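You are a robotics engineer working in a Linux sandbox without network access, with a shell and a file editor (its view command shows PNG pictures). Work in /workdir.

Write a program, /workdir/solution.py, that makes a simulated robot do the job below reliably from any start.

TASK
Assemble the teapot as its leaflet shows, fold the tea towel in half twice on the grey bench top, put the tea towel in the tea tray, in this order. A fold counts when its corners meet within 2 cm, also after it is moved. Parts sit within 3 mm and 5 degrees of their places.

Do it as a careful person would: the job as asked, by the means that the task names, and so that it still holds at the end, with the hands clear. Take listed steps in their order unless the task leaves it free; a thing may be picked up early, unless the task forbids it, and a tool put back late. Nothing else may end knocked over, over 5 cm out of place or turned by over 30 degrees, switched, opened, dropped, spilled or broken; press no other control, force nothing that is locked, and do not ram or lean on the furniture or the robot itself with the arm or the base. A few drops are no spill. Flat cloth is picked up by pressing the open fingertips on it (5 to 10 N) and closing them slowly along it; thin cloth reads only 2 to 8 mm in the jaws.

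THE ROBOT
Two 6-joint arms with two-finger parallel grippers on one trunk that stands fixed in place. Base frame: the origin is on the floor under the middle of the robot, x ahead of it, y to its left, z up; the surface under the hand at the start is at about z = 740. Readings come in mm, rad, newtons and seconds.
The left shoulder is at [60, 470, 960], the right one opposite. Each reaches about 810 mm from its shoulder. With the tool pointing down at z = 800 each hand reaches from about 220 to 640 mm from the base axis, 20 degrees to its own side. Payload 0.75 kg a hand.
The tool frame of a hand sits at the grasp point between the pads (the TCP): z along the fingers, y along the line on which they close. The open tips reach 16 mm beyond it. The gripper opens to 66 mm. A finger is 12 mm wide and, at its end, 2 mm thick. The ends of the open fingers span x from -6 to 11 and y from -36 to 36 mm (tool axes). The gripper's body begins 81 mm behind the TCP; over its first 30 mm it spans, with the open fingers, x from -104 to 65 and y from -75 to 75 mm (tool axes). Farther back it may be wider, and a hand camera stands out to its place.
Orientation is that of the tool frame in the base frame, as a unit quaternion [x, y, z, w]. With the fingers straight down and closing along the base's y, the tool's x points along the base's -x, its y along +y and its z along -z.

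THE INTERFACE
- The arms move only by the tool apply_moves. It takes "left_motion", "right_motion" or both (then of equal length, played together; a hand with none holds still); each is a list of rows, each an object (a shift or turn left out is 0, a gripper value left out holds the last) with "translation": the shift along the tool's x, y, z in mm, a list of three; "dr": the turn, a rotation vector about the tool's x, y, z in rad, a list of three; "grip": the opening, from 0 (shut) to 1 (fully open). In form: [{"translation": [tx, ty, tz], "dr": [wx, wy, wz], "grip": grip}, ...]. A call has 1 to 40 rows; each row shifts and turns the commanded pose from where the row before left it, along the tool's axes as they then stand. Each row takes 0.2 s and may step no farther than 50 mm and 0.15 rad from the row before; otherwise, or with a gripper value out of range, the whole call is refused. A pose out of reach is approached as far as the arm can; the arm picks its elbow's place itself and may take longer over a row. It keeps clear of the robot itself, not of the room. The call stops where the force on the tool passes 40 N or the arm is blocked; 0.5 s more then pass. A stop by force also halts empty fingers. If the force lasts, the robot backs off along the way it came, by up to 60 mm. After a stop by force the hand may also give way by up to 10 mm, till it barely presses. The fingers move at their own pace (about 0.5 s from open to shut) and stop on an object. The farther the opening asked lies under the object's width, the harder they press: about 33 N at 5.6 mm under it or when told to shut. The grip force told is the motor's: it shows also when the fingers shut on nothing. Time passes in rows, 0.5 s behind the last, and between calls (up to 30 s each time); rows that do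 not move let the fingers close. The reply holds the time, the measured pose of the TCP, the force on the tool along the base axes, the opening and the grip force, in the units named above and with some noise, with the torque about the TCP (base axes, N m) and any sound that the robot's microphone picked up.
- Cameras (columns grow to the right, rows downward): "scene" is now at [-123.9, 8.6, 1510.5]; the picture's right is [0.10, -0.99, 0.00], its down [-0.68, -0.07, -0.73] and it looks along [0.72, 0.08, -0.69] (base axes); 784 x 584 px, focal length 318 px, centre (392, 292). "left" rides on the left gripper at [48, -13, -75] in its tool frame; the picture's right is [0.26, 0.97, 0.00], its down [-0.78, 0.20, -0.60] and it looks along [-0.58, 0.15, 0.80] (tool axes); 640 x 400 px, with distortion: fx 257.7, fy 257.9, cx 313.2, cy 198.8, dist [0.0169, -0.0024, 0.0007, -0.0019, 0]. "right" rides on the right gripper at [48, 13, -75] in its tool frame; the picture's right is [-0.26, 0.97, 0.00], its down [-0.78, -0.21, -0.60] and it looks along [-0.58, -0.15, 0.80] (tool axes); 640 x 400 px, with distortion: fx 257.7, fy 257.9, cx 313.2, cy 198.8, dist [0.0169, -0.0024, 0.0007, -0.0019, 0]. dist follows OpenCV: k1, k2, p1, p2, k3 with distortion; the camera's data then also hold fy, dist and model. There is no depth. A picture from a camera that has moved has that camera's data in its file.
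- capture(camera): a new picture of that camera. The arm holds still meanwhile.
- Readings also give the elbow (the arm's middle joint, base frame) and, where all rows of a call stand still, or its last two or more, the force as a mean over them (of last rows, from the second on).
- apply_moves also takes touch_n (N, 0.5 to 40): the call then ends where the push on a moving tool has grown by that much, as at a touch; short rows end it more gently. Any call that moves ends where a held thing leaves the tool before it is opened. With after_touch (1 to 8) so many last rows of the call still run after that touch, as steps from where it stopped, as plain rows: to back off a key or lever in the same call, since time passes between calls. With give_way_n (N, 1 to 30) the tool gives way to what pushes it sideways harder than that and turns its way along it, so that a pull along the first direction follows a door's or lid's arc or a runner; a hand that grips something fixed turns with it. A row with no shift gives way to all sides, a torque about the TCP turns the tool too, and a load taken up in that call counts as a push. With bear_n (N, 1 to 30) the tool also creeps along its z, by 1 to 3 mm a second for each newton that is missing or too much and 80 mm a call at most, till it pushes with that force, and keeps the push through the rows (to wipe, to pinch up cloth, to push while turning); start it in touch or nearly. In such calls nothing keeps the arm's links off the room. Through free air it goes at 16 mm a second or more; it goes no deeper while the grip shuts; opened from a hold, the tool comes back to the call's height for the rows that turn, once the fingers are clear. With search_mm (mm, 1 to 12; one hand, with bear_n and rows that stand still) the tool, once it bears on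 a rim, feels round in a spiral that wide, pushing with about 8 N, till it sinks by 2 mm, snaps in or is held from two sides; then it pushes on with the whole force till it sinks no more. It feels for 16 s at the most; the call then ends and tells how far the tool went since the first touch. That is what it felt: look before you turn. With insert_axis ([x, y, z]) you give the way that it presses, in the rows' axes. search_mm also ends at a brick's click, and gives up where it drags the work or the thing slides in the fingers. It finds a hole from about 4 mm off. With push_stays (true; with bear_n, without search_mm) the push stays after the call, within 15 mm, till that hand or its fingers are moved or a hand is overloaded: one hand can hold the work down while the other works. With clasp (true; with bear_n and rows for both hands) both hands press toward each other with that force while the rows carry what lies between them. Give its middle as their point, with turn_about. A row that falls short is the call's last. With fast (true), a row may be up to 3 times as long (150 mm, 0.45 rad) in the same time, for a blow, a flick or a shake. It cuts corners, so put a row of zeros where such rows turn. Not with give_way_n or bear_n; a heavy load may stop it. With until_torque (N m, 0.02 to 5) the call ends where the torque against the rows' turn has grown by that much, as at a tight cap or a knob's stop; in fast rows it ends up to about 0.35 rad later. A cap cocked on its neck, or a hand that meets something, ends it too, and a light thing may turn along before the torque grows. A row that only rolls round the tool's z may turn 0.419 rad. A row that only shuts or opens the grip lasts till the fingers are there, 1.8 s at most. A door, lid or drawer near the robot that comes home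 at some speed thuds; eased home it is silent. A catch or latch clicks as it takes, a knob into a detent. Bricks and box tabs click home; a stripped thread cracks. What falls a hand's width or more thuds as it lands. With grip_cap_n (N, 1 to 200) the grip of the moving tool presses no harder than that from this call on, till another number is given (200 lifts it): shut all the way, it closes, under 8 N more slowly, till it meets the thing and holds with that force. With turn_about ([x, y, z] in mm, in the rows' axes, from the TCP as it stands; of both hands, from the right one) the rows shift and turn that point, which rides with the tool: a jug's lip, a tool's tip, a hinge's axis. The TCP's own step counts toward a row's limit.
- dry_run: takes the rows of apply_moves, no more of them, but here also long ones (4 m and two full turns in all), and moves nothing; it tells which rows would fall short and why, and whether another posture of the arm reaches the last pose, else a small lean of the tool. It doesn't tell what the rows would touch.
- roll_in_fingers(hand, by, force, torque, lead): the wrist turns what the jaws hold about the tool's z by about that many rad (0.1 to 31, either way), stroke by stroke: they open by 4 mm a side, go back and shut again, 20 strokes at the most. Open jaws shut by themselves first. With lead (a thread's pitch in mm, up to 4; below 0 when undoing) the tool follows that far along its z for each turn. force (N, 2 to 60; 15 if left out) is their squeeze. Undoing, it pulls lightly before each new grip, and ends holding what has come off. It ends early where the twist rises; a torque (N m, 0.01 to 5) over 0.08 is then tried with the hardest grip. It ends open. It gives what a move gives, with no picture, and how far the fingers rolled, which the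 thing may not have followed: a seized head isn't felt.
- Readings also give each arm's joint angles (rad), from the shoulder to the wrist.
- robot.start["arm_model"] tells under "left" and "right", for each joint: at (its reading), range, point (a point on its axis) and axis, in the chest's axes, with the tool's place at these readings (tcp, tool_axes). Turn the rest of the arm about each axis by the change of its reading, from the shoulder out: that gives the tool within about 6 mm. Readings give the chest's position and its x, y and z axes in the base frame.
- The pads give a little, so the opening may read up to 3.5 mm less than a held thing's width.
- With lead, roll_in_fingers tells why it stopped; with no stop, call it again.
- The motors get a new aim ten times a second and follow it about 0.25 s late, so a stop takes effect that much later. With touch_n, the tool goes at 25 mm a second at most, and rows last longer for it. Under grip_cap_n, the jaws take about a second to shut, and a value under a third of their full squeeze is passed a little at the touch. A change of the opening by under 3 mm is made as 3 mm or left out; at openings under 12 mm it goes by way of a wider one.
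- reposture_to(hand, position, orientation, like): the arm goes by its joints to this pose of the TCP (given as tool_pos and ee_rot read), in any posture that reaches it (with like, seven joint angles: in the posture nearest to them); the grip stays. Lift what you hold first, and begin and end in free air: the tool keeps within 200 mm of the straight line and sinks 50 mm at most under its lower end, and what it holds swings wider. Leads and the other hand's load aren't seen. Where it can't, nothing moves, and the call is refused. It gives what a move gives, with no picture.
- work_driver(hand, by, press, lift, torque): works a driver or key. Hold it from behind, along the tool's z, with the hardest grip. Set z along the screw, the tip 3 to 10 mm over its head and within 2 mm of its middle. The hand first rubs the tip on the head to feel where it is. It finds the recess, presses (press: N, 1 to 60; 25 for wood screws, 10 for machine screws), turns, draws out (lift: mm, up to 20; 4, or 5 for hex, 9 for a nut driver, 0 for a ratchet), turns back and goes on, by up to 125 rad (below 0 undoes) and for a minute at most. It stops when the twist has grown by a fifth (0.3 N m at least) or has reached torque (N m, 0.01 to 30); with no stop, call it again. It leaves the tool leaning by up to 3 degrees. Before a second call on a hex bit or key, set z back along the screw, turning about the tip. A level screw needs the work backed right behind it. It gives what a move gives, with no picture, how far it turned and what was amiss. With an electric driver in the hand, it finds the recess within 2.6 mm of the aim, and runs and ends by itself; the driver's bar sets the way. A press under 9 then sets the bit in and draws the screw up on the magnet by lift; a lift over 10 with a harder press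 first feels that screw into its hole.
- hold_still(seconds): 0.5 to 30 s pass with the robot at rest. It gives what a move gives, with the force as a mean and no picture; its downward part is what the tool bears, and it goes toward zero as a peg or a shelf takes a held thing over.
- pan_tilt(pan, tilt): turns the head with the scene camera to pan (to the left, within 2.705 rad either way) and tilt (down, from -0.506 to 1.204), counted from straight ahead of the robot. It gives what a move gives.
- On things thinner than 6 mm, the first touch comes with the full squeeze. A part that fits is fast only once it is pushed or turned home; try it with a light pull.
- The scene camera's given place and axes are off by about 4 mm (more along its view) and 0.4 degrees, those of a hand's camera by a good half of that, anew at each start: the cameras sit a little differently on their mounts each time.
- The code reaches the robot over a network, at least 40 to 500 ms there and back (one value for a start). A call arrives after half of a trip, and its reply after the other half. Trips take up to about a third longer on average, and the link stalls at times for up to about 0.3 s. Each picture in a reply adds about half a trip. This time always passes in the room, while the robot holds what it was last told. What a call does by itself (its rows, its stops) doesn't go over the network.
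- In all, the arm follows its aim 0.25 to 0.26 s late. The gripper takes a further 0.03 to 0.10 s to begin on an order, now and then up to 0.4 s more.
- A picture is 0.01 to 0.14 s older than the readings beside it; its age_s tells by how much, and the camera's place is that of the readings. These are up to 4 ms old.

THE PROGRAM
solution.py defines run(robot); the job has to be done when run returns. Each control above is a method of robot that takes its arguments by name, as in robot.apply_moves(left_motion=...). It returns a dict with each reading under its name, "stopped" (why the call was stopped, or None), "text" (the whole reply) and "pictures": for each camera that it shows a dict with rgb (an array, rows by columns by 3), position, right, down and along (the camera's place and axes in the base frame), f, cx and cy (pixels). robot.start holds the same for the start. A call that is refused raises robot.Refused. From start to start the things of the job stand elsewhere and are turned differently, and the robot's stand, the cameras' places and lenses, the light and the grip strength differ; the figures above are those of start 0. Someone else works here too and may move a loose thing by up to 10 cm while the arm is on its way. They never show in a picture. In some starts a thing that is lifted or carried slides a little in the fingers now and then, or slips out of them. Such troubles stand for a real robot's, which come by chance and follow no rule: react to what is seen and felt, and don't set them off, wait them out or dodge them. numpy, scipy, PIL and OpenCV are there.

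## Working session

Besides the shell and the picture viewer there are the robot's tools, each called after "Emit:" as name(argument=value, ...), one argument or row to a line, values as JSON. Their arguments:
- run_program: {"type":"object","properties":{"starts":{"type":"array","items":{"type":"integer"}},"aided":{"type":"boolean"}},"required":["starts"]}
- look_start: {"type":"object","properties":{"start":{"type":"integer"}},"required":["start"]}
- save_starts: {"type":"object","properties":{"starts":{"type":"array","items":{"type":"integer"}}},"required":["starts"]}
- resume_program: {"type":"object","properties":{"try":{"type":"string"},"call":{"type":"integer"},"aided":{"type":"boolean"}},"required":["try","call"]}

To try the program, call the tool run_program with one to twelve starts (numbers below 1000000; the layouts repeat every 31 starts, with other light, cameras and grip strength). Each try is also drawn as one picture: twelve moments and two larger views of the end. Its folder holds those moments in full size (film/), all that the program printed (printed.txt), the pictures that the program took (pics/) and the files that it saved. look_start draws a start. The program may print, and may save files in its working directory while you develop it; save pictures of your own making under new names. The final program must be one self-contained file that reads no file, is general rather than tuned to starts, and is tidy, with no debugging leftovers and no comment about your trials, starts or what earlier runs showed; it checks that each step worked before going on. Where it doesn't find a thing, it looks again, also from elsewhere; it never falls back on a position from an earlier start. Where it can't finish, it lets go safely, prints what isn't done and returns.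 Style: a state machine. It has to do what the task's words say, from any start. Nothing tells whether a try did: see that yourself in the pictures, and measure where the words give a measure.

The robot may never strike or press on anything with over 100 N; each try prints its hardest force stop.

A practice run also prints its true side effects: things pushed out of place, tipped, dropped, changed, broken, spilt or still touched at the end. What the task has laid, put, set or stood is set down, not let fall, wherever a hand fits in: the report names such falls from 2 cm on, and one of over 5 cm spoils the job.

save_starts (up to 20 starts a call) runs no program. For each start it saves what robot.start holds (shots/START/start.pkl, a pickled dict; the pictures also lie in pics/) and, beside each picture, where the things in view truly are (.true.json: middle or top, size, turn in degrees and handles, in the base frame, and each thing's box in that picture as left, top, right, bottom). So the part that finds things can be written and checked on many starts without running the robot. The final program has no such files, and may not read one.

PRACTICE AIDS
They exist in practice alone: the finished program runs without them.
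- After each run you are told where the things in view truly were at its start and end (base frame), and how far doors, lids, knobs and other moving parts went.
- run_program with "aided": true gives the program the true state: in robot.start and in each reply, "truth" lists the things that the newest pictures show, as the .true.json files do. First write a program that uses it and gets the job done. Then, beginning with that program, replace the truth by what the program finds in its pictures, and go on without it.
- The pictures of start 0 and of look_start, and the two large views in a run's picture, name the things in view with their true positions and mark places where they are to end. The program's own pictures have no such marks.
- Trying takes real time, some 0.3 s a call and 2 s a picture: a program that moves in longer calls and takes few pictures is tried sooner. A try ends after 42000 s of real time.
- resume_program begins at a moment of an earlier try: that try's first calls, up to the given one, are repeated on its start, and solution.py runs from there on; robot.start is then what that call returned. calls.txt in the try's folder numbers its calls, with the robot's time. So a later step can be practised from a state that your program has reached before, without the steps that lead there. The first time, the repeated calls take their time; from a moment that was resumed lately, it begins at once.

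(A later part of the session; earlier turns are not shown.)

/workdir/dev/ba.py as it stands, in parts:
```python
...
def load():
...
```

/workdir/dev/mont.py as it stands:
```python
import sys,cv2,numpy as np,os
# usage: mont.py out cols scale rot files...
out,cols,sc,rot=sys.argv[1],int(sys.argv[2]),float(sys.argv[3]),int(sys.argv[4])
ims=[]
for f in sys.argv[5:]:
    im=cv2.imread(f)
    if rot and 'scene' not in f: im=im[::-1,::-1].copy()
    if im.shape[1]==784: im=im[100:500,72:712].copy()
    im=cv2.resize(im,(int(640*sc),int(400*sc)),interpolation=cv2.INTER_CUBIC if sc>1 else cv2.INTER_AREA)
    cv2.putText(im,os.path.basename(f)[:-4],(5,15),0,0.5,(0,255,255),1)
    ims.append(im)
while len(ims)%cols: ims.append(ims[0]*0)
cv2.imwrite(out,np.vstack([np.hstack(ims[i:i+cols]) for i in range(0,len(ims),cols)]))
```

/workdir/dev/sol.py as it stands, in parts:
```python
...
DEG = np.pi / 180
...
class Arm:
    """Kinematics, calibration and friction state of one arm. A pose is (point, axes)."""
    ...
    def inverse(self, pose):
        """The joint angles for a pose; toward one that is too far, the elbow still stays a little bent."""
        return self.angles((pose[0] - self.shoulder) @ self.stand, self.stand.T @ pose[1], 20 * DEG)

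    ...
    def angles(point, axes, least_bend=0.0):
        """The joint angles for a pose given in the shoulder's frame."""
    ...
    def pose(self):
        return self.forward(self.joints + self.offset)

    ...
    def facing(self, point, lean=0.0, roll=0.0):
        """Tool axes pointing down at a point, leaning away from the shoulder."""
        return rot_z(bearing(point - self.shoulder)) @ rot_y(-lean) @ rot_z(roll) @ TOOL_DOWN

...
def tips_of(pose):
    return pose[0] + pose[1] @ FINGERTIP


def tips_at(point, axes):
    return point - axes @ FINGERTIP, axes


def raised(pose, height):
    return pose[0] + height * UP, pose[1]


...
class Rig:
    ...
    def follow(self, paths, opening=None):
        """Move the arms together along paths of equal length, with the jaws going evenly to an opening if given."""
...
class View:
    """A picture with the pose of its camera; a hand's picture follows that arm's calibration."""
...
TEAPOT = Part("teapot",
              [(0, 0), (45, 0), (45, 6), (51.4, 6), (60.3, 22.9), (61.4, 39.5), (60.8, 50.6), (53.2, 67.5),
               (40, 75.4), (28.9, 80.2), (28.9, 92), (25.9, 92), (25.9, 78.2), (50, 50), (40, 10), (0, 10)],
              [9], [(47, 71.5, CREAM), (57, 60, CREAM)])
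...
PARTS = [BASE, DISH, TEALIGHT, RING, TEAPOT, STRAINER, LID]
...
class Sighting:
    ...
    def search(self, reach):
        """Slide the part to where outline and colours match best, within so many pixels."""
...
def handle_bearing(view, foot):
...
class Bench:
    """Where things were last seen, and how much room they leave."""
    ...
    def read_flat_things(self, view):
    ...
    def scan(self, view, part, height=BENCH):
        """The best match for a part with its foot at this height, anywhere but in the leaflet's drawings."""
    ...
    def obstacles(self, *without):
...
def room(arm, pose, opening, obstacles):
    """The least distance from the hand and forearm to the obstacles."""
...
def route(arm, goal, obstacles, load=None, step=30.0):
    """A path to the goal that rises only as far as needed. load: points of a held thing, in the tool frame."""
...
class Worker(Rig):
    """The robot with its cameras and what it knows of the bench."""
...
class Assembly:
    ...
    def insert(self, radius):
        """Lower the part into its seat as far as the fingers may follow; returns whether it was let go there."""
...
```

Emit:
run_program(
  starts=[1053,1055,1052],
  aided=true,
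)

```text
start 1053: the program ran to its end; ended at 970 s after 507 calls; force stops 0; side effects: none; picture: runs/107_start1053/film.png
truly, at the start (base frame, mm): teapot warmer base middle [454.0, 319.0, 746.0], turned -95.0 degrees; candle dish middle [654.0, -127.0, 746.0], turned -89.0 degrees; tealight middle [581.0, -126.0, 748.0], turned -35.0 degrees; warmer ring middle [670.0, 485.0, 762.0], turned -165.0 degrees; enamel teapot middle [272.0, 334.0, 786.0], turned -100.0 degrees; tea strainer middle [598.0, 353.0, 773.0], turned -72.0 degrees; teapot lid middle [711.0, -458.0, 756.0], turned -179.0 degrees; tea towel middle [360.0, 8.0, 741.0], its own corners [[218.0, -201.0, 741.0], [499.0, -194.0, 741.0], [496.0, 208.0, 741.0], [214.0, 201.0, 744.0]], 100% lying open; grey bench top top [550.0, 0.0, 740.0], turned -90.0 degrees; tray top [389.0, -402.0, 746.0], turned -87.0 degrees; tea tray middle [389.0, -402.0, 749.0], turned -87.0 degrees
truly, at the end (base frame, mm): teapot warmer base middle [455.0, 320.0, 746.0], turned -95.0 degrees; warmer ring middle [455.0, 321.0, 768.0], turned 146.0 degrees; enamel teapot middle [455.0, 321.0, 831.0], turned 179.0 degrees; tea strainer middle [455.0, 321.0, 855.0], turned 35.0 degrees; teapot lid middle [456.0, 322.0, 897.0], turned -83.0 degrees; tea towel middle [398.0, -407.0, 750.0], its own corners [[298.0, -344.0, 748.0], [304.0, -343.0, 747.0], [305.0, -343.0, 752.0], [296.0, -343.0, 750.0]], 26% lying open; grey bench top top [550.0, 0.0, 740.0], turned -90.0 degrees; tray top [389.0, -402.0, 746.0], turned -87.0 degrees; tea tray middle [389.0, -402.0, 749.0], turned -87.0 degrees
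go_to_part: the lid is not where it was
All done.

start 1055: the program ran to its end; ended at 1068 s after 533 calls; force stops 0; side effects: none; picture: runs/107_start1055/film.png
truly, at the start (base frame, mm): teapot warmer base middle [440.0, 484.0, 746.0], turned 91.0 degrees; candle dish middle [704.0, -196.0, 746.0], turned 91.0 degrees; tealight middle [575.0, -112.0, 748.0], turned -114.0 degrees; warmer ring middle [598.0, 688.0, 762.0], turned -119.0 degrees; enamel teapot middle [276.0, 475.0, 786.0], turned -88.0 degrees; tea strainer middle [570.0, 430.0, 773.0], turned 113.0 degrees; tea towel middle [385.0, 151.0, 741.0], its own corners [[236.0, -54.0, 742.0], [518.0, -56.0, 741.0], [527.0, 347.0, 741.0], [245.0, 349.0, 744.0]], 100% lying open; grey bench top top [550.0, 150.0, 740.0], turned -90.0 degrees; tray top [362.0, -237.0, 746.0], turned -95.0 degrees; tea tray middle [362.0, -237.0, 749.0], turned -95.0 degrees; teapot leaflet middle [736.0, 253.0, 873.0], turned -89.0 degrees
truly, at the end (base frame, mm): teapot warmer base middle [420.0, 434.0, 746.0], turned 92.0 degrees; warmer ring middle [419.0, 433.0, 768.0], turned -152.0 degrees; enamel teapot middle [418.0, 433.0, 831.0], turned -180.0 degrees; tea strainer middle [419.0, 433.0, 855.0], turned 111.0 degrees; teapot lid middle [419.0, 433.0, 897.0], turned -84.0 degrees; tea towel middle [365.0, -233.0, 750.0], its own corners [[281.0, -144.0, 749.0], [286.0, -145.0, 747.0], [287.0, -154.0, 752.0], [284.0, -151.0, 750.0]], 27% lying open; grey bench top top [550.0, 150.0, 740.0], turned -90.0 degrees; tray top [362.0, -237.0, 746.0], turned -95.0 degrees
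All done.

start 1052: the program ran to its end; ended at 920 s after 453 calls; force stops 0; side effects: none; picture: runs/107_start1052/film.png
truly, at the start (base frame, mm): teapot warmer base middle [494.0, 287.0, 746.0], turned -112.0 degrees; candle dish middle [578.0, -11.0, 746.0], turned -165.0 degrees; tealight middle [564.0, -514.0, 748.0], turned -125.0 degrees; warmer ring middle [549.0, 498.0, 762.0], turned 95.0 degrees; enamel teapot middle [268.0, 342.0, 786.0], turned 77.0 degrees; tea strainer middle [413.0, 457.0, 773.0], turned 2.0 degrees; teapot lid middle [755.0, -283.0, 756.0], turned 162.0 degrees; tea towel middle [371.0, -23.0, 741.0], its own corners [[225.0, -229.0, 741.0], [506.0, -228.0, 741.0], [511.0, 173.0, 741.0], [230.0, 173.0, 744.0]], 100% lying open; grey bench top top [550.0, 0.0, 740.0], turned -90.0 degrees; tray top [349.0, -365.0, 746.0], turned -96.0 degrees; tea tray middle [349.0, -365.0, 749.0], turned -96.0 degrees
truly, at the end (base frame, mm): teapot warmer base middle [494.0, 287.0, 746.0], turned -112.0 degrees; warmer ring middle [493.0, 288.0, 768.0], turned 69.0 degrees; enamel teapot middle [493.0, 287.0, 831.0], turned 1.0 degrees; tea strainer middle [493.0, 287.0, 855.0], turned -16.0 degrees; teapot lid middle [493.0, 286.0, 897.0], turned -63.0 degrees; tea towel middle [357.0, -364.0, 750.0], its own corners [[281.0, -274.0, 748.0], [286.0, -275.0, 747.0], [282.0, -276.0, 752.0], [281.0, -273.0, 750.0]], 27% lying open; grey bench top top [550.0, 0.0, 740.0], turned -90.0 degrees; tray top [349.0, -365.0, 746.0], turned -96.0 degrees; tea tray middle [349.0, -365.0, 749.0], turned -96.0 degrees
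All done.
```

```bash
cd /workdir && grep -n -E "touch|cal |mount" runs/107_start1055/log.txt | cut -c1-330; echo; grep -n -A14 "hold strainer" runs/107_start1053/log.txt | cut -c1-260 | head -50; cat runs/106_start1055/printed.txt; sed -n 34,66p runs/106_start1055/calls.txt | tr '\n' ';'; echo;  sed -n 34,66p runs/107_start1055/calls.txt | tr '\n' ';'
```

```text
5:[17 47] mount left [-1.3  0.2  2.3 -1.  -0.7 -1.5] 0.05
6:[30 81] mount right [ 0.2 -0.8 -1.4  0.3  0.1 -0.2] 0.04
7:[40 106] touch left [410.   19.5 741. ] [ 0.5 -0.7  0.3] [-3.5  4.3  8.7]
9:[47 120] touch left [530.  619.5 740. ] [ 1.9 -1.9  0.3] [-6.1 -1.4 10. ]
11:[56 136] touch left [320.  319.5 741. ] [ 0.5 -0.5  1.4] [-3.9  1.6 10.9]
12:[65 152] touch left [290.  679.5 740. ] [2.3 2.8 1.4] [-3.1 -1.6 11.3]
13:[74 171] touch right [320.   49.5 741. ] [-1.1  3.3  0.6] [-3.9 -6.9  8.1]
14:[84 188] touch right [ 560.  -340.5  740. ] [3.1 2.  0.2] [-4.4 -2.1 10.2]
15:[91 199] touch right [ 590.  -220.5  740. ] [2.2 1.1 0.4] [4.4 0.7 9.2]
16:[101 216] touch right [380.   19.5 741. ] [4.  5.5 0.5] [-4.9 -5.3  9.9]
18:[103 224] cal [(array([-0.2,  0.1, -0.4,  0.7,  0.4, -1.7]), array([ 0.2, -0.9, -0.9]), array([ 0.1, -0. ,  0. ])), (array([ 1.1,  0.4, -0.5, -3.5,  1.1,  2. ]), array([2.4, 1.1, 1.6]), array([-0. ,  0.1,  0. ]))] [-0.  -0.   0.1  0.   0.   0.   0.  -0.1]

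129:[276 513] hold strainer 56.60 0.53 [600.  350.8 748.2] 0.55 [-0.   1.1 -0.2] TRUE [598.0, 352.0, 781.0] z [747.0, 815.0] tilt 1 yaw -73.0
130-[276 513] STATE seat_part
131-[278 519] likeliest [28, 9, 7, 10, 7, 6, 6, 6, 6, 4, 14, 3, 4, 5, 4, 14, 7, 7, 6, 4]
132:[278 519] hold strainer 56.60 0.60 [426.9 331.6 928.5] 0.53 [ 0.6 -1.  -0.3] TRUE [426.0, 332.0, 961.0] z [928.0, 995.0] tilt 0 yaw 38.0
133-[278 519] stack? 0.80 0.95 [-0.6  0.7  0. ]
134-[280 522] likeliest [32, 7, 14, 16]
135:[280 522] hold strainer 56.60 0.55 [453.1 320.4 896.6] 0.21 [ 0.2 -0.1 -0.2] TRUE [453.0, 320.0, 930.0] z [896.0, 964.0] tilt 0 yaw 38.0
136-[286 532] lowered [ 1.2 -0.2  4.8] 48 [-1.7  0.   4.1]
137-[287 537] circled [-0.4  1.  -2.2] [ 3.3 -1.3  0.2]
138-[288 537] likeliest [28, 14, 12, 12, 11, 9, 8, 7, 10, 5, 4, 4, 5, 3, 4]
139:[288 537] hold strainer 56.60 0.53 [454.3 323.3 868. ] 0.50 [-0.2  0.1 -0.2] TRUE [455.0, 323.0, 901.0] z [867.0, 935.0] tilt 1 yaw 37.0
140-[295 549] STATE check_part
141-[296 549] likeliest [31, 19, 10, 17, 15, 15, 10, 21, 12, 18]
142-[296 549] seen strainer 0.58 [456.  320.8 822.1] 0.04 -166.93 TRUE [456.0, 321.0, 855.0] z [822.0, 889.0] tilt 0 yaw 37.0
143-[296 549] SEATED strainer 0.58 [ 0.8 -0.1  0.1] 0.04 TRUE [456.0, 321.0, 855.0] z [822.0, 889.0] tilt 0 yaw 37.0 TRUE [455.0, 321.0, 831.0] z [785.0, 877.0] tilt 0 yaw 179.0
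144-[296 549] STATE next_part
145-[296 549] STATE go_to_part
146-[296 549] plan lid right [290.   -0.2 741. ] [(1, 25), (63, 25)]
147-[300 560] likeliest [3]
148-[300 560] seen lid 0.05 [ 727.8 -461.   740. ] 0.00 150.87 TRUE [710.0, -397.0, 756.0] z [740.0, 772.0] tilt 0 yaw 178.0
149-[300 560] FAILED the lid is not where it was 
150-[300 560] STATE look_for_parts
151-[303 566] towel [356.5  12.  742. ] 90.50 0.53
152-[303 566] tray [ 388. -402.  754.] 93.20 0.53
153-[303 566] leaflet [738.5 193.  872.5] 89.50 0.62
survey: stopped in row 5 (left hand): the force on the tool passed its limit at 52 N (the readings are from after the stop); the commanded pose is now the measured one
All done.
34 102.2 s apply_moves;35 103.4 s apply_moves;36 104.6 s apply_moves;37 105.9 s apply_moves;38 107.1 s apply_moves;39 108.3 s apply_moves;40 109.5 s apply_moves;41 111.4 s apply_moves;42 116.5 s apply_moves;43 118.9 s apply_moves;44 120.1 s apply_moves;45 121.3 s apply_moves;46 122.5 s apply_moves;47 123.8 s apply_moves;48 125.0 s apply_moves;49 126.8 s apply_moves;50 130.5 s apply_moves;51 132.9 s apply_moves;52 134.1 s apply_moves;53 135.3 s apply_moves;54 136.6 s apply_moves;55 137.8 s apply_moves;56 139.0 s apply_moves;57 140.8 s apply_moves;58 144.9 s apply_moves;59 146.5 s apply_moves;60 147.6 s apply_moves;61 150.8 s apply_moves;62 152.1 s pan_tilt;63 152.2 s capture;64 165.6 s apply_moves;65 165.7 s capture;66 168.4 s apply_moves;
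34 98.7 s apply_moves;35 99.9 s apply_moves;36 101.2 s apply_moves;37 102.4 s apply_moves;38 103.6 s apply_moves;39 104.8 s apply_moves;40 106.0 s apply_moves;41 107.9 s apply_moves;42 113.0 s apply_moves;43 115.4 s apply_moves;44 116.6 s apply_moves;45 117.9 s apply_moves;46 119.1 s apply_moves;47 120.3 s apply_moves;48 122.1 s apply_moves;49 125.8 s apply_moves;50 128.2 s apply_moves;51 129.4 s apply_moves;52 130.7 s apply_moves;53 131.9 s apply_moves;54 133.1 s apply_moves;55 134.3 s apply_moves;56 135.6 s apply_moves;57 137.4 s apply_moves;58 141.7 s apply_moves;59 144.1 s apply_moves;60 145.3 s apply_moves;61 146.6 s apply_moves;62 147.8 s apply_moves;63 149.0 s apply_moves;64 150.2 s apply_moves;65 151.5 s apply_moves;66 153.3 s apply_moves;
```

```bash
cd /workdir && cat src/40_calib.py; python - <<'E'
import glob,re,numpy as np
Z=[]
for f in sorted(glob.glob('/workdir/runs/*/log.txt')):
    if int(f.split('/')[3][:3])<60: continue
    for l in open(f):
        m=re.search(r'\] touch (\w+) \[([^\]]*)\] \[([^\]]*)\] \[([^\]]*)\]',l)
        if m:
            a=[np.array(m[i].replace(',',' ').split(),float) for i in (2,3,4)]
            Z.append((a[1][2],a[2][2],f.split('/')[3],m[1],a[0]))
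Z.sort(key=lambda z:z[0])
print(len(Z),np.percentile([z[0] for z in Z],[0,1,5,25,50,75,95,99,100]))
for z in Z[-8:]+Z[:4]: print(z)
print(np.percentile([z[1] for z in Z],[50,95,99,100]))
E
```

```text
# ---------------------------------------------------------------- calibration

# The readings are truest with the tool pointing down at this place, counted from the shoulder.
MID_RANGE, MID_RANGE_ERROR = np.array([450.0, 0.0, -160.0]), np.array([1.0, 0.0, 0.3])
ARM_SPREAD = np.array([2.5 * DEG] * 6 + [5.0] * 3 + [0.5 * DEG] * 2)
SCENE_SPREAD = np.array([4.0] * 3 + [0.4 * DEG] * 3)


class Calibration:
    """The errors of both arms and of the scene camera, fitted to sightings of the parts and touches of the bench."""

    def __init__(self, arms, scene, found):
        self.arms, self.scene, self.found = arms, scene, found
        self.sightings, self.touches = [], []
        self.feet = {s.part: s.foot for s in found}
        self.values = np.concatenate([np.zeros(29), *(s.foot[:2] for s in found)])

    def apply(self, values):
        self.values = values
        for arm, error in zip(self.arms, values[:22].reshape(2, 11) * ARM_SPREAD):
            arm.offset, arm.shoulder, arm.stand = error[:6], arm.given_shoulder + error[6:9], rot([*error[9:], 0])
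        self.scene.correct(values[22:28] * SCENE_SPREAD)
        self.feet = {part: at_height(spot, BENCH) for part, spot in zip(self.feet, values[29:].reshape(-1, 2))}
        for view in {s.view for s in self.sightings}:
            view.follow_arm()

    def adjust(self):
        sightings = self.found + self.sightings
        seen = np.array([(s.foot + s.axes[:, 2] * s.part.height / 2 - s.eye) @ s.camera_axes for s in sightings])
        rays, ranges = unit(seen), length(seen)
        across = 0.5 + 0.0015 * ranges
        along = 1.5 + 0.002 * ranges ** 2 / [s.part.radius for s in sightings]

        def errors(values):
            self.apply(values)
            middles = [arm.forward(arm.angles(MID_RANGE, TOOL_DOWN) + arm.offset)[0] - arm.given_shoulder
                       for arm in self.arms]
            gaps = [tips_of(arm.forward(joints + arm.offset))[2] - z for arm, joints, z in self.touches]
            misses = [(self.feet[s.part] + UP * s.part.height / 2 - s.view.eye) @ s.view.axes for s in sightings]
            misses -= seen * (1 + values[28] / 100)
            depth = (misses * rays).sum(1)
            misses = misses / across[:, None] + rays * (depth / along - depth / across)[:, None]
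            misses /= (1 + (misses ** 2).sum(1, keepdims=True) / 4) ** 0.3
            return np.concatenate([values[:29], (middles - MID_RANGE - MID_RANGE_ERROR).ravel() / 0.8,
                                   2 * np.arcsinh(np.array(gaps) / 0.6), misses.ravel()])

        self.apply(least_squares(errors, self.values, max_nfev=12).x)

    def sight(self, view, reach, tip):
        view.follow_arm()
        poses = {part: (foot, UPRIGHT) for part, foot in self.feet.items()}
        near = [Sighting(view, part, pose, poses).search(reach) for part, pose in poses.items()
                if length(pose[0] - view.eye) < 650]
        fitted = [s.refine(30, tip) for s in near if s.merit > 0.25 and s.share > 0.7]
        return [s for s in fitted if s.merit > GOOD_MATCH]

    def add_views(self, views):
        for view in views:
            known = sum(s.view.arm is view.arm for s in self.sightings)
            self.sightings += self.sight(view, 45 if known < 6 else 20, 2 * DEG)
            self.adjust()
        self.sightings = [s for view in views for s in self.sight(view, 10, 0.3 * DEG)]
        self.adjust()
        if any(sum(s.view.arm is arm for s in self.sightings) < 5 for arm in self.arms):
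            raise StepFailed("a hand's camera saw too few parts to calibrate its arm")
967 [-2.4   -1.234 -0.4    0.2    0.9    2.     3.9    5.802  6.6  ]
(np.float64(6.1), np.float64(8.5), '061_start107', 'left', array([350. , -22.6, 741. ]))
(np.float64(6.2), np.float64(8.8), '076_start240', 'left', array([320. , -45.7, 741. ]))
(np.float64(6.2), np.float64(8.5), '079_start306', 'left', array([380. ,   4.8, 741. ]))
(np.float64(6.3), np.float64(8.6), '095_start1015', 'left', array([290. , -65.9, 741. ]))
(np.float64(6.3), np.float64(9.4), '105_start1015', 'left', array([290. , -66.9, 741. ]))
(np.float64(6.4), np.float64(8.0), '068_start240', 'left', array([320. , -45.7, 741. ]))
(np.float64(6.5), np.float64(10.1), '105_start1027', 'left', array([290. , -63.2, 741. ]))
(np.float64(6.6), np.float64(9.9), '062_start120', 'left', array([410. ,   7.5, 741. ]))
(np.float64(-2.4), np.float64(9.1), '062_start123', 'left', array([320. , -52.7, 741. ]))
(np.float64(-2.0), np.float64(8.1), '079_start320', 'left', array([290. , -67.5, 741. ]))
(np.float64(-1.7), np.float64(9.6), '062_start125', 'left', array([410. ,  11.8, 741. ]))
(np.float64(-1.7), np.float64(14.7), '077_start288', 'left', array([290. , 438.9, 740. ]))
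[ 9.5   12.27  14.634 21.7  ]
```

```bash
cd /workdir && ls runs/106_start1055/pics/*scene.png; python dev/mont.py /tmp/m.png 2 1.2 0 $(ls runs/106_start1055/pics/*scene.png | sed -n 2,3p); cat src/50_bench.py
```

```text
runs/106_start1055/pics/000_scene.png
runs/106_start1055/pics/005_scene.png
runs/106_start1055/pics/081_scene.png
runs/106_start1055/pics/443_scene.png
runs/106_start1055/pics/469_scene.png
runs/106_start1055/pics/484_scene.png
runs/106_start1055/pics/524_scene.png
runs/106_start1055/pics/540_scene.png
runs/106_start1055/pics/560_scene.png
runs/106_start1055/pics/562_scene.png
# ---------------------------------------------------------------- what stands on the bench

RED, WOOD = (-0.21, 0.77, 0.09), (-0.31, 0.34, 0.33)
TOWEL_SIZE = np.array([282.0, 402.0])
CLOTH = 1.0
TRAY_FLOOR = BENCH + 6
SQUARE = np.array([[-1, -1, 1], [1, -1, 1], [1, 1, 1], [-1, 1, 1]])
TOWEL_SHAPE = SQUARE * [*TOWEL_SIZE / 2, 2]
TRAY_SHAPE = SQUARE * [132, 101, 14]
LEAFLET_SHAPE = np.array([[0, -210, 0], [125, -210, 265], [125, 210, 265], [0, 210, 0]])
# The teapot's handle and spout: distance from its axis toward the handle, and height.
HANDLE = np.array([(68, 68), (80, 70), (93, 62), (95, 45), (90, 30), (75, 24)])
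SPOUT = np.array([(-73, 32), (-81, 50), (-88, 68), (-95, 81)])
# Boxes round the hand, each from its lowest to its highest corner; for a finger, y counts outward from its pad.
FINGER_BOXES = np.array([[(-7, 0, 0), (12, 9, 16)], [(-14, 0, -20), (17, 18, 0)], [(-23, 0, -45), (22, 35, -20)],
                         [(-30, 0, -81), (22, 40, -45)]])
BODY_BOXES = np.array([[(-27, -75, -105), (24, 75, -81)], [(-104, -26, -135), (-30, 26, -95)],
                       [(24, -28, -95), (65, 28, -70)], [(-38, -38, -225), (38, 38, -105)]])
FOREARM_RADIUS = 45
DECK = np.mgrid[172:173, -700:701:25, BENCH:870:30].reshape(3, -1).T
# Nearer than this line the robot's deck hides the bench from the scene camera.
SIGHT_LINE = np.mgrid[232:233, -700:701:20, BENCH:BENCH + 1].reshape(3, -1).T


def likeness(view, colour):
    return np.exp(-(((view.colour - colour) / [0.6, 0.22, 0.16]) ** 2).sum(2))


def along_sides(corners, count):
    shares = ((np.arange(count) + 0.5) / count)[:, None, None]
    return (corners + (np.roll(corners, -1, 0) - corners) * shares).reshape(-1, 3)


def inset(corners, point):
    """How far a point lies inside a convex outline whose corners run anticlockwise."""
    inward = np.cross(UP, unit(np.roll(corners, -1, 0) - corners))
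    return ((point - corners) * inward).sum(1).min()


def contrast(view, image, outlines, margin=4):
    """For each rectangle, how much higher the image is just inside than just outside its sides."""
    sides = np.roll(outlines, -1, -2) - outlines
    rim = outlines + np.multiply.outer(np.linspace(0.05, 0.95, 10), sides)
    inward = margin * unit(np.roll(sides, -1, -2))
    steps = view.sample(image, view.project(rim + inward)) - view.sample(image, view.project(rim - inward))
    return np.average(steps, (0, -1), weights=rim[..., 0] > SIGHT_LINE[0, 0])


def fit_rectangle(view, image, shape, nearest, most_turned):
    """The corners of the shape where it has the most contrast on the bench."""
    guesses = np.mgrid[nearest:830:30, -720:721:30, -most_turned:most_turned + 1:10].reshape(3, -1).T
    for margin in (30, 12, 6, 4):
        outlines = np.array([shape @ rot_z(yaw * DEG).T + [x, y, BENCH] for x, y, yaw in guesses])
        best = contrast(view, image, outlines, margin).argmax()
        guesses = guesses[best] + np.mgrid[-4:5, -4:5, -4:5].reshape(3, -1).T * [1, 1, 0.3] * margin / 4
    return outlines[best]


def handle_bearing(view, foot):
    angles = np.arange(0, 360, 2) * DEG
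    match = 0
    for line, colour in ((HANDLE, GREEN), (SPOUT, CREAM)):
        points = np.array([foot + line[:, :1] * direction(angle) + line[:, 1:] * UP for angle in angles])
        beside = ~TEAPOT.hides(points.reshape(-1, 3) - foot + 150 * unit(points.reshape(-1, 3) - view.eye),
                               view.eye - foot).reshape(len(angles), -1)
        match += ((view.sample(likeness(view, colour), view.project(points)) - 0.3) * beside).sum(1)
    return angles[(match + np.roll(match, 1) + np.roll(match, -1)).argmax()]


def surface(part, handle=0.0):
    """Points all over a part, in its own frame."""
    circle = np.array([direction(angle) for angle in np.arange(0, 360, 20) * DEG])
    points = [r * circle + z * UP for r, z in part.section[:part.section[:, 1].argmax() + 1]] + [[part.height * UP]]
    if part is TEAPOT:
        points += [[(r + 7 * np.sign(r)) * direction(handle) + (z + 7) * UP for r, z in (*HANDLE, *SPOUT)]]
    return np.concatenate(points)


class Bench:
    """Where things were last seen, and how much room they leave."""

    def __init__(self):
        self.feet = {}
        self.fallen = {}    # the axes of a part that lies on its side
        self.handle = 0.0
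        self.towel = self.tray = self.leaflet = None

    @property
    def poses(self):
        return {part: (foot, self.fallen.get(part, UPRIGHT)) for part, foot in self.feet.items()}

    def note(self, part, foot, axes):
        self.feet[part] = foot
        self.fallen.pop(part, None)
        if axes[2, 2] < np.cos(FALLEN / 2):
            self.fallen[part] = axes

    def read_flat_things(self, view):
        paper = np.clip(view.colour[..., 0] / 0.25, 0, 1)
        cloth = cv2.morphologyEx(likeness(view, RED), cv2.MORPH_CLOSE, np.ones((15, 15)))
        for name, image, *sought in (("towel", cloth, TOWEL_SHAPE, 250, 85),
                                     ("tray", likeness(view, WOOD), TRAY_SHAPE, 250, 85),
                                     ("leaflet", paper, LEAFLET_SHAPE, 550, 25)):
            found, known = fit_rectangle(view, image, *sought), getattr(self, name)
            dbg(name, found.mean(0), bearing(found[3] - found[0]) / DEG, contrast(view, image, found))  #DBG
            if contrast(view, image, found) > max(0.2, 0 if known is None else contrast(view, image, known)):
                setattr(self, name, found)

    def scan(self, view, part, height=BENCH):
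        """The best match for a part with its foot at this height, anywhere but in the leaflet's drawings."""
        cells = np.mgrid[230:880:80, -720:900:100, height:height + 0.5].reshape(3, -1).T
        reaches = (60 * view.focal[0] / np.maximum((cells - view.eye) @ view.axes[:, 2], 300)).astype(int)
        found = [Sighting(view, part, (cell, UPRIGHT)).search(reach)
                 for cell, reach, shown in zip(cells, reaches, view.shows(cells)) if shown]
        rays = self.leaflet - view.eye
        hidden = (view.eye + rays * (BENCH - view.eye[2]) / np.minimum(rays[:, 2:], -20)) * [1, 1, 0]
        found = sorted((seen for seen in found if inset(hidden, seen.foot) < 0), key=lambda seen: -seen.merit)
        return max((seen.search(2).refine() for seen in found[:4]), key=lambda seen: seen.merit)

    def find_stray(self, view, earlier, part):
        """Where a lost part may lie: the spot that is neither bare bench nor as it was in an earlier picture."""
        grid = np.mgrid[200:900:2.5, -600:760:2.5, BENCH:BENCH + 1][..., 0].transpose(1, 2, 0)
        now, then = view.colour_at(grid), earlier.colour_at(grid)
        change = length(now - np.clip(now, cv2.erode(then, np.ones((5, 5))), cv2.dilate(then, np.ones((5, 5)))))
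        known = np.zeros(view.clear.shape, np.uint8)
        for points in (self.leaflet, *(foot + surface(other, self.handle)
                                       for other, foot in self.feet.items() if other is not part)):
            cv2.fillConvexPoly(known, cv2.convexHull(view.project(points).astype(np.int32)), 1)
        free = view.sample(cv2.dilate(known, np.ones((7, 7))), view.project(grid)) == 0
        new = np.clip(np.minimum(change, length(now)) / 0.1 - 0.4, 0, 1) * free * view.shows(grid) * earlier.shows(grid)
        _, share, _, spot = cv2.minMaxLoc(cv2.GaussianBlur(new, (0, 0), 10))
        dbg("stray", share, grid[spot[::-1]])  #DBG
        if share < 0.4:
            raise StepFailed(f"the {part.name} is not to be seen")
        return self.on_top(view.cast(view.project(grid[spot[::-1]]), BENCH + 5))

    def on_top(self, point):
        """The point put on the bench, the flat towel or the tray's floor, whichever is there."""
        on_tray, on_towel = (inset(outline, point) > 0 for outline in (self.tray, self.towel))
        return at_height(point, TRAY_FLOOR if on_tray else BENCH + CLOTH * on_towel)

    def open_spots(self, clearance, *without):
        """Points among the things, on the bare bench or well inside the flat towel, so far from each of them."""
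        near = cKDTree(self.obstacles(*without)[:, :2])
        taken = np.array([*self.tray, *self.leaflet, *self.feet.values()])[:, 1]
        grid = np.mgrid[290:620:30, taken.min():taken.max():30, BENCH:BENCH + 1].reshape(3, -1).T
        return [self.on_top(spot) for spot in grid
                if abs(inset(self.towel, spot)) > 45 and inset(self.tray, spot) < 0
                and near.query(spot[:2])[0] > clearance]

    def footprints(self):
        """Points round everything that the towel has to keep away from."""
        circle = np.array([direction(angle) for angle in np.arange(0, 360, 10) * DEG])
        return np.concatenate([SIGHT_LINE, along_sides(self.tray, 15), self.tray, along_sides(self.leaflet, 20),
                               self.leaflet, self.feet[BASE] + (BASE.radius + 2) * circle])

    def obstacles(self, *without):
        low, high = self.leaflet[[0, 3]], self.leaflet[[1, 2]]
        points = [DECK, along_sides(self.tray, 12) + 4 * UP]
        points += [along_sides(low + (high - low) * share, 15)[::2] for share in np.linspace(0, 1, 12)]
        points += [along_sides(self.leaflet, 15)]
        points += [foot + surface(part, self.handle) @ axes.T
                   for part, (foot, axes) in self.poses.items() if part not in without]
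        return np.concatenate(points)


def hand_boxes(opening):
    return np.sort(np.concatenate([*on_fingers(FINGER_BOXES, opening), BODY_BOXES]), axis=1)


def hand_points(pose, opening):
    """Points all over the hand."""
    shares = np.mgrid[0:1:5j, 0:1:7j, 0:1:4j].reshape(3, -1).T
    return pose[0] + np.concatenate([low + (high - low) * shares for low, high in hand_boxes(opening)]) @ pose[1].T


def room(arm, pose, opening, obstacles):
    """The least distance from the hand and forearm to the obstacles."""
    points = (obstacles - pose[0]) @ pose[1]
    gaps = [length(points - np.clip(points, low, high)).min() for low, high in hand_boxes(opening)]
    elbow, wrist = arm.chain(arm.inverse(pose))[:2]
    shares = np.clip((obstacles - elbow) @ (wrist - elbow) / FOREARM ** 2, 0, 1)
    return min(*gaps, length(obstacles - elbow - shares[:, None] * (wrist - elbow)).min() - FOREARM_RADIUS)


def tool_axes(heading, lean, slant=0.0):
    """The fingers point down, leaning toward the heading and slanting to its right, and close across it."""
    return rot_z(heading) @ rot_y(-lean) @ TOOL_DOWN @ rot([slant, 0, 0])


def route(arm, goal, obstacles, load=None, step=30.0):
    """A path to the goal that rises only as far as needed. load: points of a held thing, in the tool frame."""
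    near = cKDTree(obstacles)

    def free(pose):
        if load is not None:
            points = pose[0] + load @ pose[1].T
            # The soft arm dips on its way, and a load that brushes the towel rucks it up.
            if points[:, 2].min() < BENCH + 38 or near.query(points)[0].min() < 15:
                return False
        return room(arm, pose, arm.opening, obstacles) > 18

    line = arm.line(goal, step)
    line = [arm.pose] + (arm.sweep(goal, len(line)) if any(map(arm.cramped, line)) else line)
    lifts = np.array([next((lift for lift in range(0, 300, 15) if free(raised(pose, lift))), 300) for pose in line])
    lifts = np.minimum(np.maximum.accumulate(lifts), np.maximum.accumulate(lifts[::-1])[::-1])
    lifts = np.max([lifts, np.append(lifts[1:], 0), np.append(0, lifts[:-1])], axis=0)
    path = line[:1]
    for pose in [*map(raised, line, lifts), goal]:
        if len(path) == 1 or not all(map(np.allclose, pose, path[-1])):
            path += arm.line(pose, 1.4 * step, path[-1])
    return path[1:]
```

View /tmp/m.png

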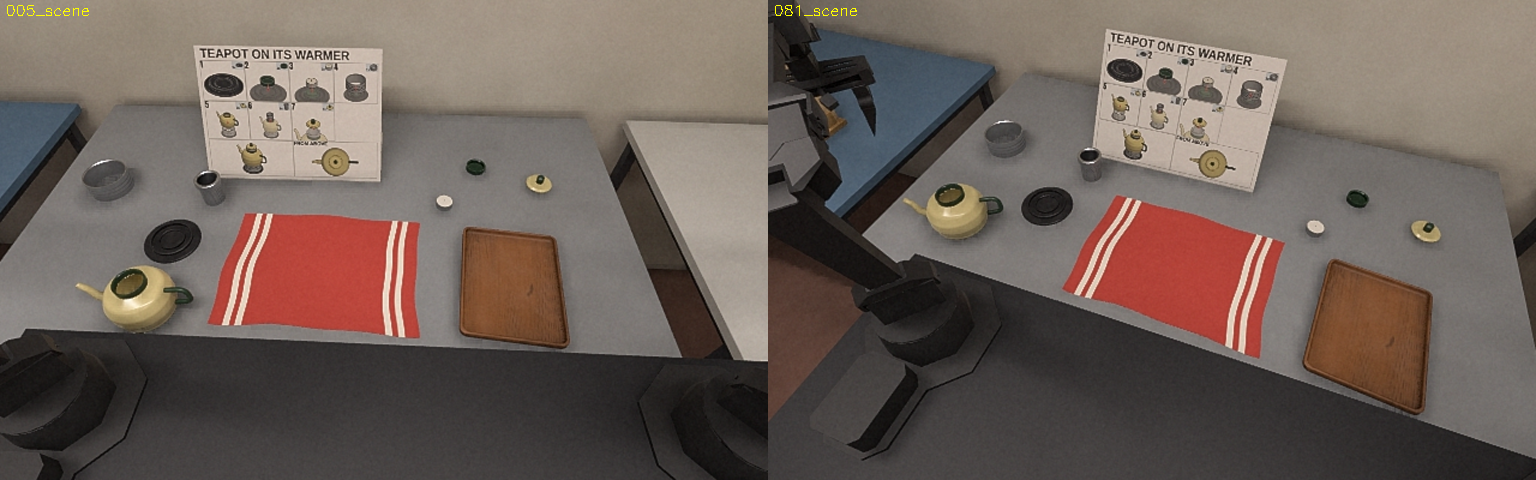

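```bash
cd /workdir && cat > solution.py <<'E'
def run(robot):
    print(robot.start["text"][:900])
    robot.capture(camera="left")
    robot.capture(camera="scene")
E
```

```text
(no output)
```

Emit:
resume_program(
  try="106_start1055",
  call=58,
)

```text
start 1055: the program ran to its end; ended at 145 s after 2 calls; force stops 0; side effects: tt pot is still touched; picture: runs/108_start1055/film.png
truly, at the start (base frame, mm): teapot warmer base middle [440.0, 484.0, 746.0], turned 91.0 degrees; candle dish middle [704.0, -196.0, 746.0], turned 91.0 degrees; tealight middle [575.0, -112.0, 748.0], turned -114.0 degrees; warmer ring middle [598.0, 688.0, 762.0], turned -119.0 degrees; enamel teapot middle [276.0, 475.0, 786.0], turned -88.0 degrees; tea strainer middle [570.0, 430.0, 773.0], turned 113.0 degrees; tea towel middle [385.0, 151.0, 741.0], its own corners [[236.0, -54.0, 742.0], [518.0, -56.0, 741.0], [527.0, 347.0, 741.0], [245.0, 349.0, 744.0]], 100% lying open; grey bench top top [550.0, 150.0, 740.0], turned -90.0 degrees; tray top [362.0, -237.0, 746.0], turned -95.0 degrees; tea tray middle [362.0, -237.0, 749.0], turned -95.0 degrees; teapot leaflet middle [736.0, 253.0, 873.0], turned -89.0 degrees
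truly, at the end (base frame, mm): teapot warmer base middle [440.0, 484.0, 746.0], turned 91.0 degrees; candle dish middle [704.0, -196.0, 746.0], turned 91.0 degrees; tealight middle [575.0, -112.0, 748.0], turned -114.0 degrees; warmer ring middle [598.0, 688.0, 762.0], turned -119.0 degrees; enamel teapot middle [331.0, 640.0, 786.0], turned -64.0 degrees; tea strainer middle [570.0, 430.0, 773.0], turned 113.0 degrees; teapot lid middle [651.0, -344.0, 756.0], turned 175.0 degrees; tea towel middle [386.0, 150.0, 741.0], its own corners [[237.0, -54.0, 741.0], [519.0, -57.0, 741.0], [527.0, 346.0, 741.0], [246.0, 348.0, 744.0]], 100% lying open; grey bench top top [550.0, 150.0, 740.0], turned -90.0 degrees; tray top [362.0, -237.0, 746.0], turned -95.0 degrees
t: 144.9
left_tool_pos: [297.2, 678.8, 788.8]
left_ee_rot: [-0.353, 0.935, -0.003, 0.007]
left_ft_force: [-0.3, -4.5, 12.5]
left_mean force: [0.19, -4.63, 11.56]
left_moment: [-0.43, 0.06, -0.02]
left_gripper_width: 65.9
left_grip_force: 0.2
left_joint angles: [-0.728, 0.278, 0.0, 2.243, 0.017, 0.613, -0.023]
left_elbow: [164.0, 563.0, 1232.0]
right_tool_pos: [234.0, -659.7, 1063.5]
right_ee_rot: [0.408, 0.913, -0.001, 0.0]
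right_ft_force: [-1.0, 0.4, -1.6]
right_mean force: [-1.1, 1.32, -0.75]
right_moment: [0.04, 0.0, 0.01]
right_gripper_width: 65.9
right_grip_force: 0.0
right_joint angles: [-0.827, -0.337, 0.0, 1.906, -0.002, 1.573, 0.01]
right_elbow: [31.1, -438.8, 1263.1]
left joints allow a turn about the tool's z of: [2.967, -2.967]
chest position: [-0.0, -0.3, 960.0]
chest axes: [[1.0, 0.0, 0.0001], [0.0, 1.0, 0.0004], [-0.0001, -0.0004, 1.0]]
head pan, tilt: [0.051, 0.88]
```

Emit:
resume_program(
  try="106_start1055",
  call=59,
)

```text
start 1055: the program ran to its end; ended at 147 s after 2 calls; force stops 1, the hardest at 52 N; side effects: tt pot is still touched; picture: runs/109_start1055/film.png
truly, at the start (base frame, mm): teapot warmer base middle [440.0, 484.0, 746.0], turned 91.0 degrees; candle dish middle [704.0, -196.0, 746.0], turned 91.0 degrees; tealight middle [575.0, -112.0, 748.0], turned -114.0 degrees; warmer ring middle [598.0, 688.0, 762.0], turned -119.0 degrees; enamel teapot middle [276.0, 475.0, 786.0], turned -88.0 degrees; tea strainer middle [570.0, 430.0, 773.0], turned 113.0 degrees; tea towel middle [385.0, 151.0, 741.0], its own corners [[236.0, -54.0, 742.0], [518.0, -56.0, 741.0], [527.0, 347.0, 741.0], [245.0, 349.0, 744.0]], 100% lying open; grey bench top top [550.0, 150.0, 740.0], turned -90.0 degrees; tray top [362.0, -237.0, 746.0], turned -95.0 degrees; tea tray middle [362.0, -237.0, 749.0], turned -95.0 degrees; teapot leaflet middle [736.0, 253.0, 873.0], turned -89.0 degrees
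truly, at the end (base frame, mm): teapot warmer base middle [440.0, 484.0, 746.0], turned 91.0 degrees; candle dish middle [704.0, -196.0, 746.0], turned 91.0 degrees; tealight middle [575.0, -112.0, 748.0], turned -114.0 degrees; warmer ring middle [598.0, 688.0, 762.0], turned -119.0 degrees; enamel teapot middle [332.0, 642.0, 786.0], turned -65.0 degrees; tea strainer middle [570.0, 430.0, 773.0], turned 113.0 degrees; teapot lid middle [651.0, -344.0, 756.0], turned 175.0 degrees; tea towel middle [386.0, 150.0, 741.0], its own corners [[237.0, -54.0, 741.0], [519.0, -57.0, 741.0], [527.0, 346.0, 741.0], [246.0, 348.0, 744.0]], 100% lying open; grey bench top top [550.0, 150.0, 740.0], turned -90.0 degrees; tray top [362.0, -237.0, 746.0], turned -95.0 degrees
t: 146.5
left_tool_pos: [301.0, 680.7, 788.0]
left_ee_rot: [-0.344, 0.939, -0.003, 0.017]
left_ft_force: [-1.3, 0.2, 0.2]
left_moment: [0.09, -0.13, 0.01]
left_gripper_width: 65.9
left_grip_force: 0.1
left_joint angles: [-0.73, 0.279, 0.0, 2.243, 0.031, 0.59, -0.052]
left_elbow: [163.9, 562.9, 1232.0]
right_tool_pos: [233.7, -659.8, 1063.4]
right_ee_rot: [0.407, 0.913, -0.001, 0.0]
right_ft_force: [-1.2, 0.8, -1.3]
right_moment: [-0.04, -0.03, -0.02]
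right_gripper_width: 65.9
right_grip_force: 0.1
right_joint angles: [-0.827, -0.337, 0.0, 1.906, -0.002, 1.573, 0.01]
right_elbow: [31.1, -438.9, 1263.0]
left joints allow a turn about the tool's z of: [2.967, -2.967]
chest position: [0.1, 0.0, 960.0]
chest axes: [[1.0, 0.0, 0.0], [0.0, 1.0, 0.0], [0.0, 0.0, 1.0]]
head pan, tilt: [0.051, 0.88]
stops so far: 1, the hardest at 52 N
stopped in row 5 (left hand): the force on the tool passed its
```

Emit:
resume_program(
  try="106_start1055",
  call=57,
)

```text
start 1055: the program ran to its end; ended at 141 s after 2 calls; force stops 0; side effects: none; picture: runs/110_start1055/film.png
truly, at the start (base frame, mm): teapot warmer base middle [440.0, 484.0, 746.0], turned 91.0 degrees; candle dish middle [704.0, -196.0, 746.0], turned 91.0 degrees; tealight middle [575.0, -112.0, 748.0], turned -114.0 degrees; warmer ring middle [598.0, 688.0, 762.0], turned -119.0 degrees; enamel teapot middle [276.0, 475.0, 786.0], turned -88.0 degrees; tea strainer middle [570.0, 430.0, 773.0], turned 113.0 degrees; tea towel middle [385.0, 151.0, 741.0], its own corners [[236.0, -54.0, 742.0], [518.0, -56.0, 741.0], [527.0, 347.0, 741.0], [245.0, 349.0, 744.0]], 100% lying open; grey bench top top [550.0, 150.0, 740.0], turned -90.0 degrees; tray top [362.0, -237.0, 746.0], turned -95.0 degrees; tea tray middle [362.0, -237.0, 749.0], turned -95.0 degrees; teapot leaflet middle [736.0, 253.0, 873.0], turned -89.0 degrees
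truly, at the end (base frame, mm): teapot warmer base middle [440.0, 484.0, 746.0], turned 91.0 degrees; candle dish middle [704.0, -196.0, 746.0], turned 91.0 degrees; tealight middle [575.0, -112.0, 748.0], turned -114.0 degrees; warmer ring middle [598.0, 688.0, 762.0], turned -119.0 degrees; enamel teapot middle [276.0, 475.0, 786.0], turned -88.0 degrees; tea strainer middle [570.0, 430.0, 773.0], turned 113.0 degrees; teapot lid middle [651.0, -344.0, 756.0], turned 175.0 degrees; tea towel middle [386.0, 150.0, 741.0], its own corners [[237.0, -54.0, 741.0], [519.0, -57.0, 741.0], [527.0, 346.0, 741.0], [246.0, 348.0, 744.0]], 100% lying open; grey bench top top [550.0, 150.0, 740.0], turned -90.0 degrees; tray top [362.0, -237.0, 746.0], turned -95.0 degrees; teapot leaflet middle [736.0, 253.0, 873.0], turned -89.0 degrees
t: 140.8
left_tool_pos: [319.6, 318.3, 784.0]
left_ee_rot: [0.266, 0.964, -0.006, -0.001]
left_ft_force: [-0.8, 0.9, -2.9]
left_mean force: [0.04, -0.08, -2.33]
left_moment: [-0.05, -0.11, -0.05]
left_gripper_width: 65.9
left_grip_force: 0.0
left_joint angles: [0.522, 0.264, 0.0, 2.295, 0.021, 0.583, -0.035]
left_elbow: [178.0, 403.0, 1234.0]
right_tool_pos: [234.1, -659.6, 1063.5]
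right_ee_rot: [0.408, 0.913, -0.001, 0.0]
right_ft_force: [-0.9, 0.3, -1.5]
right_mean force: [-1.06, 1.31, -0.71]
right_moment: [0.05, 0.01, 0.01]
right_gripper_width: 65.9
right_grip_force: 0.0
right_joint angles: [-0.827, -0.337, 0.0, 1.906, -0.002, 1.573, 0.01]
right_elbow: [31.1, -438.8, 1263.1]
left joints allow a turn about the tool's z of: [2.967, -2.967]
chest position: [0.1, 0.0, 960.0]
chest axes: [[1.0, 0.0, 0.0], [0.0, 1.0, 0.0], [0.0, 0.0, 1.0]]
head pan, tilt: [0.051, 0.88]
```

```bash
cd /workdir && ls runs/110_start1055/pics runs/108_start1055/pics | tail -20; python dev/mont.py /tmp/m.png 2 1.0 0 $(ls runs/110_start1055/pics/*scene.png | tail -1) $(ls runs/108_start1055/pics/*scene.png | tail -1)
```

```text
runs/108_start1055/pics:
077_left.json
077_left.png
078_scene.json
078_scene.png

runs/110_start1055/pics:
076_left.json
076_left.png
077_scene.json
077_scene.png
```

View /tmp/m.png

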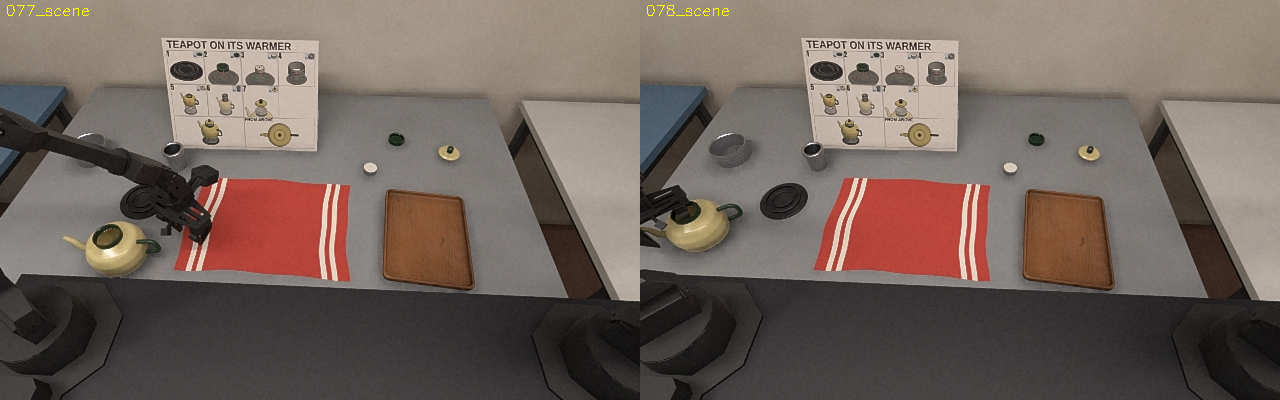

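```bash
cd /workdir && cat > /tmp/rt.py <<'E'
import sys,json;sys.path.insert(0,'/workdir/dev')
from sol import *
np.set_printoptions(precision=1,suppress=True)
def pic(run,name):
    d=json.load(open(f'/workdir/runs/{run}/pics/{name}.json'));d['rgb']=cv2.imread(f'/workdir/runs/{run}/pics/{name}.png')[...,::-1];return d
for run in ('106_start1055','107_start1055'):
    v=View(pic(run,'005_scene'));b=Bench();b.read_flat_things(v)
    b.feet={p:b.scan(v,p).foot for p in PARTS};b.handle=handle_bearing(v,b.feet[TEAPOT]);print(b.feet[TEAPOT],b.handle/DEG)
    a=Arm('left');a.joints=a.angles(np.array([319.6,318.3,784.0])-a.shoulder,Rotation.from_quat([0.266,0.964,-0.006,-0.001]).as_matrix())
    spot=np.array([290,679.5,740.]);goal=raised(tips_at(spot,a.facing(spot)),30)
    path=route(a,goal,b.obstacles(),None,35.)
    for p in path: print(tips_of(p),round(room(a,p,66,b.obstacles())),a.inverse(p)/DEG)
E
python /tmp/rt.py; ls runs/108_start1055/film
```

```text
[279.9 487.4 740. ] 272.0
[316.5 319.9 768. ] 44 [-29.8  26.3 120.3  -1.3  33.3   2.1]
[315.2 336.3 798.1] 39 [-27.2  19.8 121.5  -1.1  38.7   1.2]
[313.9 352.6 828.2] 41 [-24.3  13.6 121.7  -0.9  44.6   0.5]
[311.3 385.3 858.4] 48 [-18.2   6.8 122.5  -0.7  50.7  -0.1]
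[308.8 418.  858.5] 28 [-11.4   4.8 124.6  -0.7  50.5  -0.1]
[306.3 450.6 858.7] 26 [ -4.1   3.5 126.   -0.6  50.5   0.5]
[303.8 483.3 858.9] 27 [  3.4   3.  126.5  -0.5  50.5   1.3]
[301.4 516.  859.1] 27 [ 11.    3.3 126.2  -0.4  50.5   2.2]
[299.1 548.6 859.3] 27 [ 18.4   4.3 125.   -0.3  50.7   2.9]
[296.7 581.3 859.5] 37 [ 25.3   6.  123.   -0.2  50.9   3.1]
[294.5 614.  829.6] 28 [ 31.6  12.7 122.5  -0.2  44.8   2.7]
[293.3 630.4 807.2] 24 [ 34.5  17.6 122.1  -0.1  40.3   2.3]
[292.2 646.8 784.8] 28 [ 37.3  22.6 121.1  -0.1  36.3   1.7]
[290.  679.5 770. ] 42 [ 42.3  27.6 117.2   0.   35.2   0. ]
[279.8 487.3 740. ] 272.0
[316.5 319.9 768. ] 44 [-29.8  26.3 120.3  -1.3  33.3   2.1]
[315.2 336.3 798.1] 39 [-27.2  19.8 121.5  -1.1  38.7   1.2]
[313.9 352.6 828.2] 41 [-24.3  13.6 121.7  -0.9  44.6   0.5]
[311.3 385.3 858.4] 48 [-18.2   6.8 122.5  -0.7  50.7  -0.1]
[308.8 418.  858.5] 28 [-11.4   4.8 124.6  -0.7  50.5  -0.1]
[306.3 450.6 858.7] 26 [ -4.1   3.5 126.   -0.6  50.5   0.5]
[303.8 483.3 858.9] 27 [  3.4   3.  126.5  -0.5  50.5   1.3]
[301.4 516.  859.1] 27 [ 11.    3.3 126.2  -0.4  50.5   2.2]
[299.1 548.6 859.3] 27 [ 18.4   4.3 125.   -0.3  50.7   2.9]
[296.7 581.3 859.5] 37 [ 25.3   6.  123.   -0.2  50.9   3.1]
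[294.5 614.  829.6] 28 [ 31.6  12.7 122.5  -0.2  44.8   2.7]
[293.3 630.4 807.2] 24 [ 34.5  17.6 122.1  -0.1  40.3   2.3]
[292.2 646.8 784.8] 28 [ 37.3  22.6 121.1  -0.1  36.3   1.7]
[290.  679.5 770. ] 42 [ 42.3  27.6 117.2   0.   35.2   0. ]
00_0s.png
01_25s.png
02_31s.png
03_45s.png
04_62s.png
05_78s.png
06_84s.png
07_103s.png
08_116s.png
09_130s.png
10_138s.png
11_145s.png
```

```bash
cd /workdir && grep -E "seen teapot" runs/107_start1055/log.txt | head -2 | cut -c1-200; (cat dev/sol.py; cat <<'E'
def run(robot):
    w=Worker(robot);a=w.left
    T=[[316.5,319.9,768.],[315.2,336.3,798.1],[313.9,352.6,828.2],[311.3,385.3,858.4],[308.8,418.,858.5],[306.3,450.6,858.7],[303.8,483.3,858.9],[301.4,516.,859.1],[299.1,548.6,859.3],[296.7,581.3,859.5],[294.5,614.,829.6],[293.3,630.4,807.2],[292.2,646.8,784.8],[290.,679.5,770.]]
    spot=np.array([290,679.5,740.]);goal=raised(tips_at(spot,a.facing(spot)),30)
    line=[a.pose]+a.line(goal,count=200)
    path=[tips_at(np.array(t),min(line,key=lambda p:abs(tips_of(p)[1]-t[1]))[1]) for t in T]
    w.follow({a:path});print(a.pose[0],a.force)
E
) > solution.py
```

```text
[270 542] seen teapot 0.86 [275.9 474.7 740. ] 0.07 -36.37 TRUE [276.0, 475.0, 786.0] z [740.0, 832.0] tilt 0 yaw -88.0
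[291 578] seen teapot 0.82 [419.1 434.1 785.1] 0.05 -106.66 TRUE [418.0, 433.0, 831.0] z [785.0, 877.0] tilt 0 yaw -180.0
```

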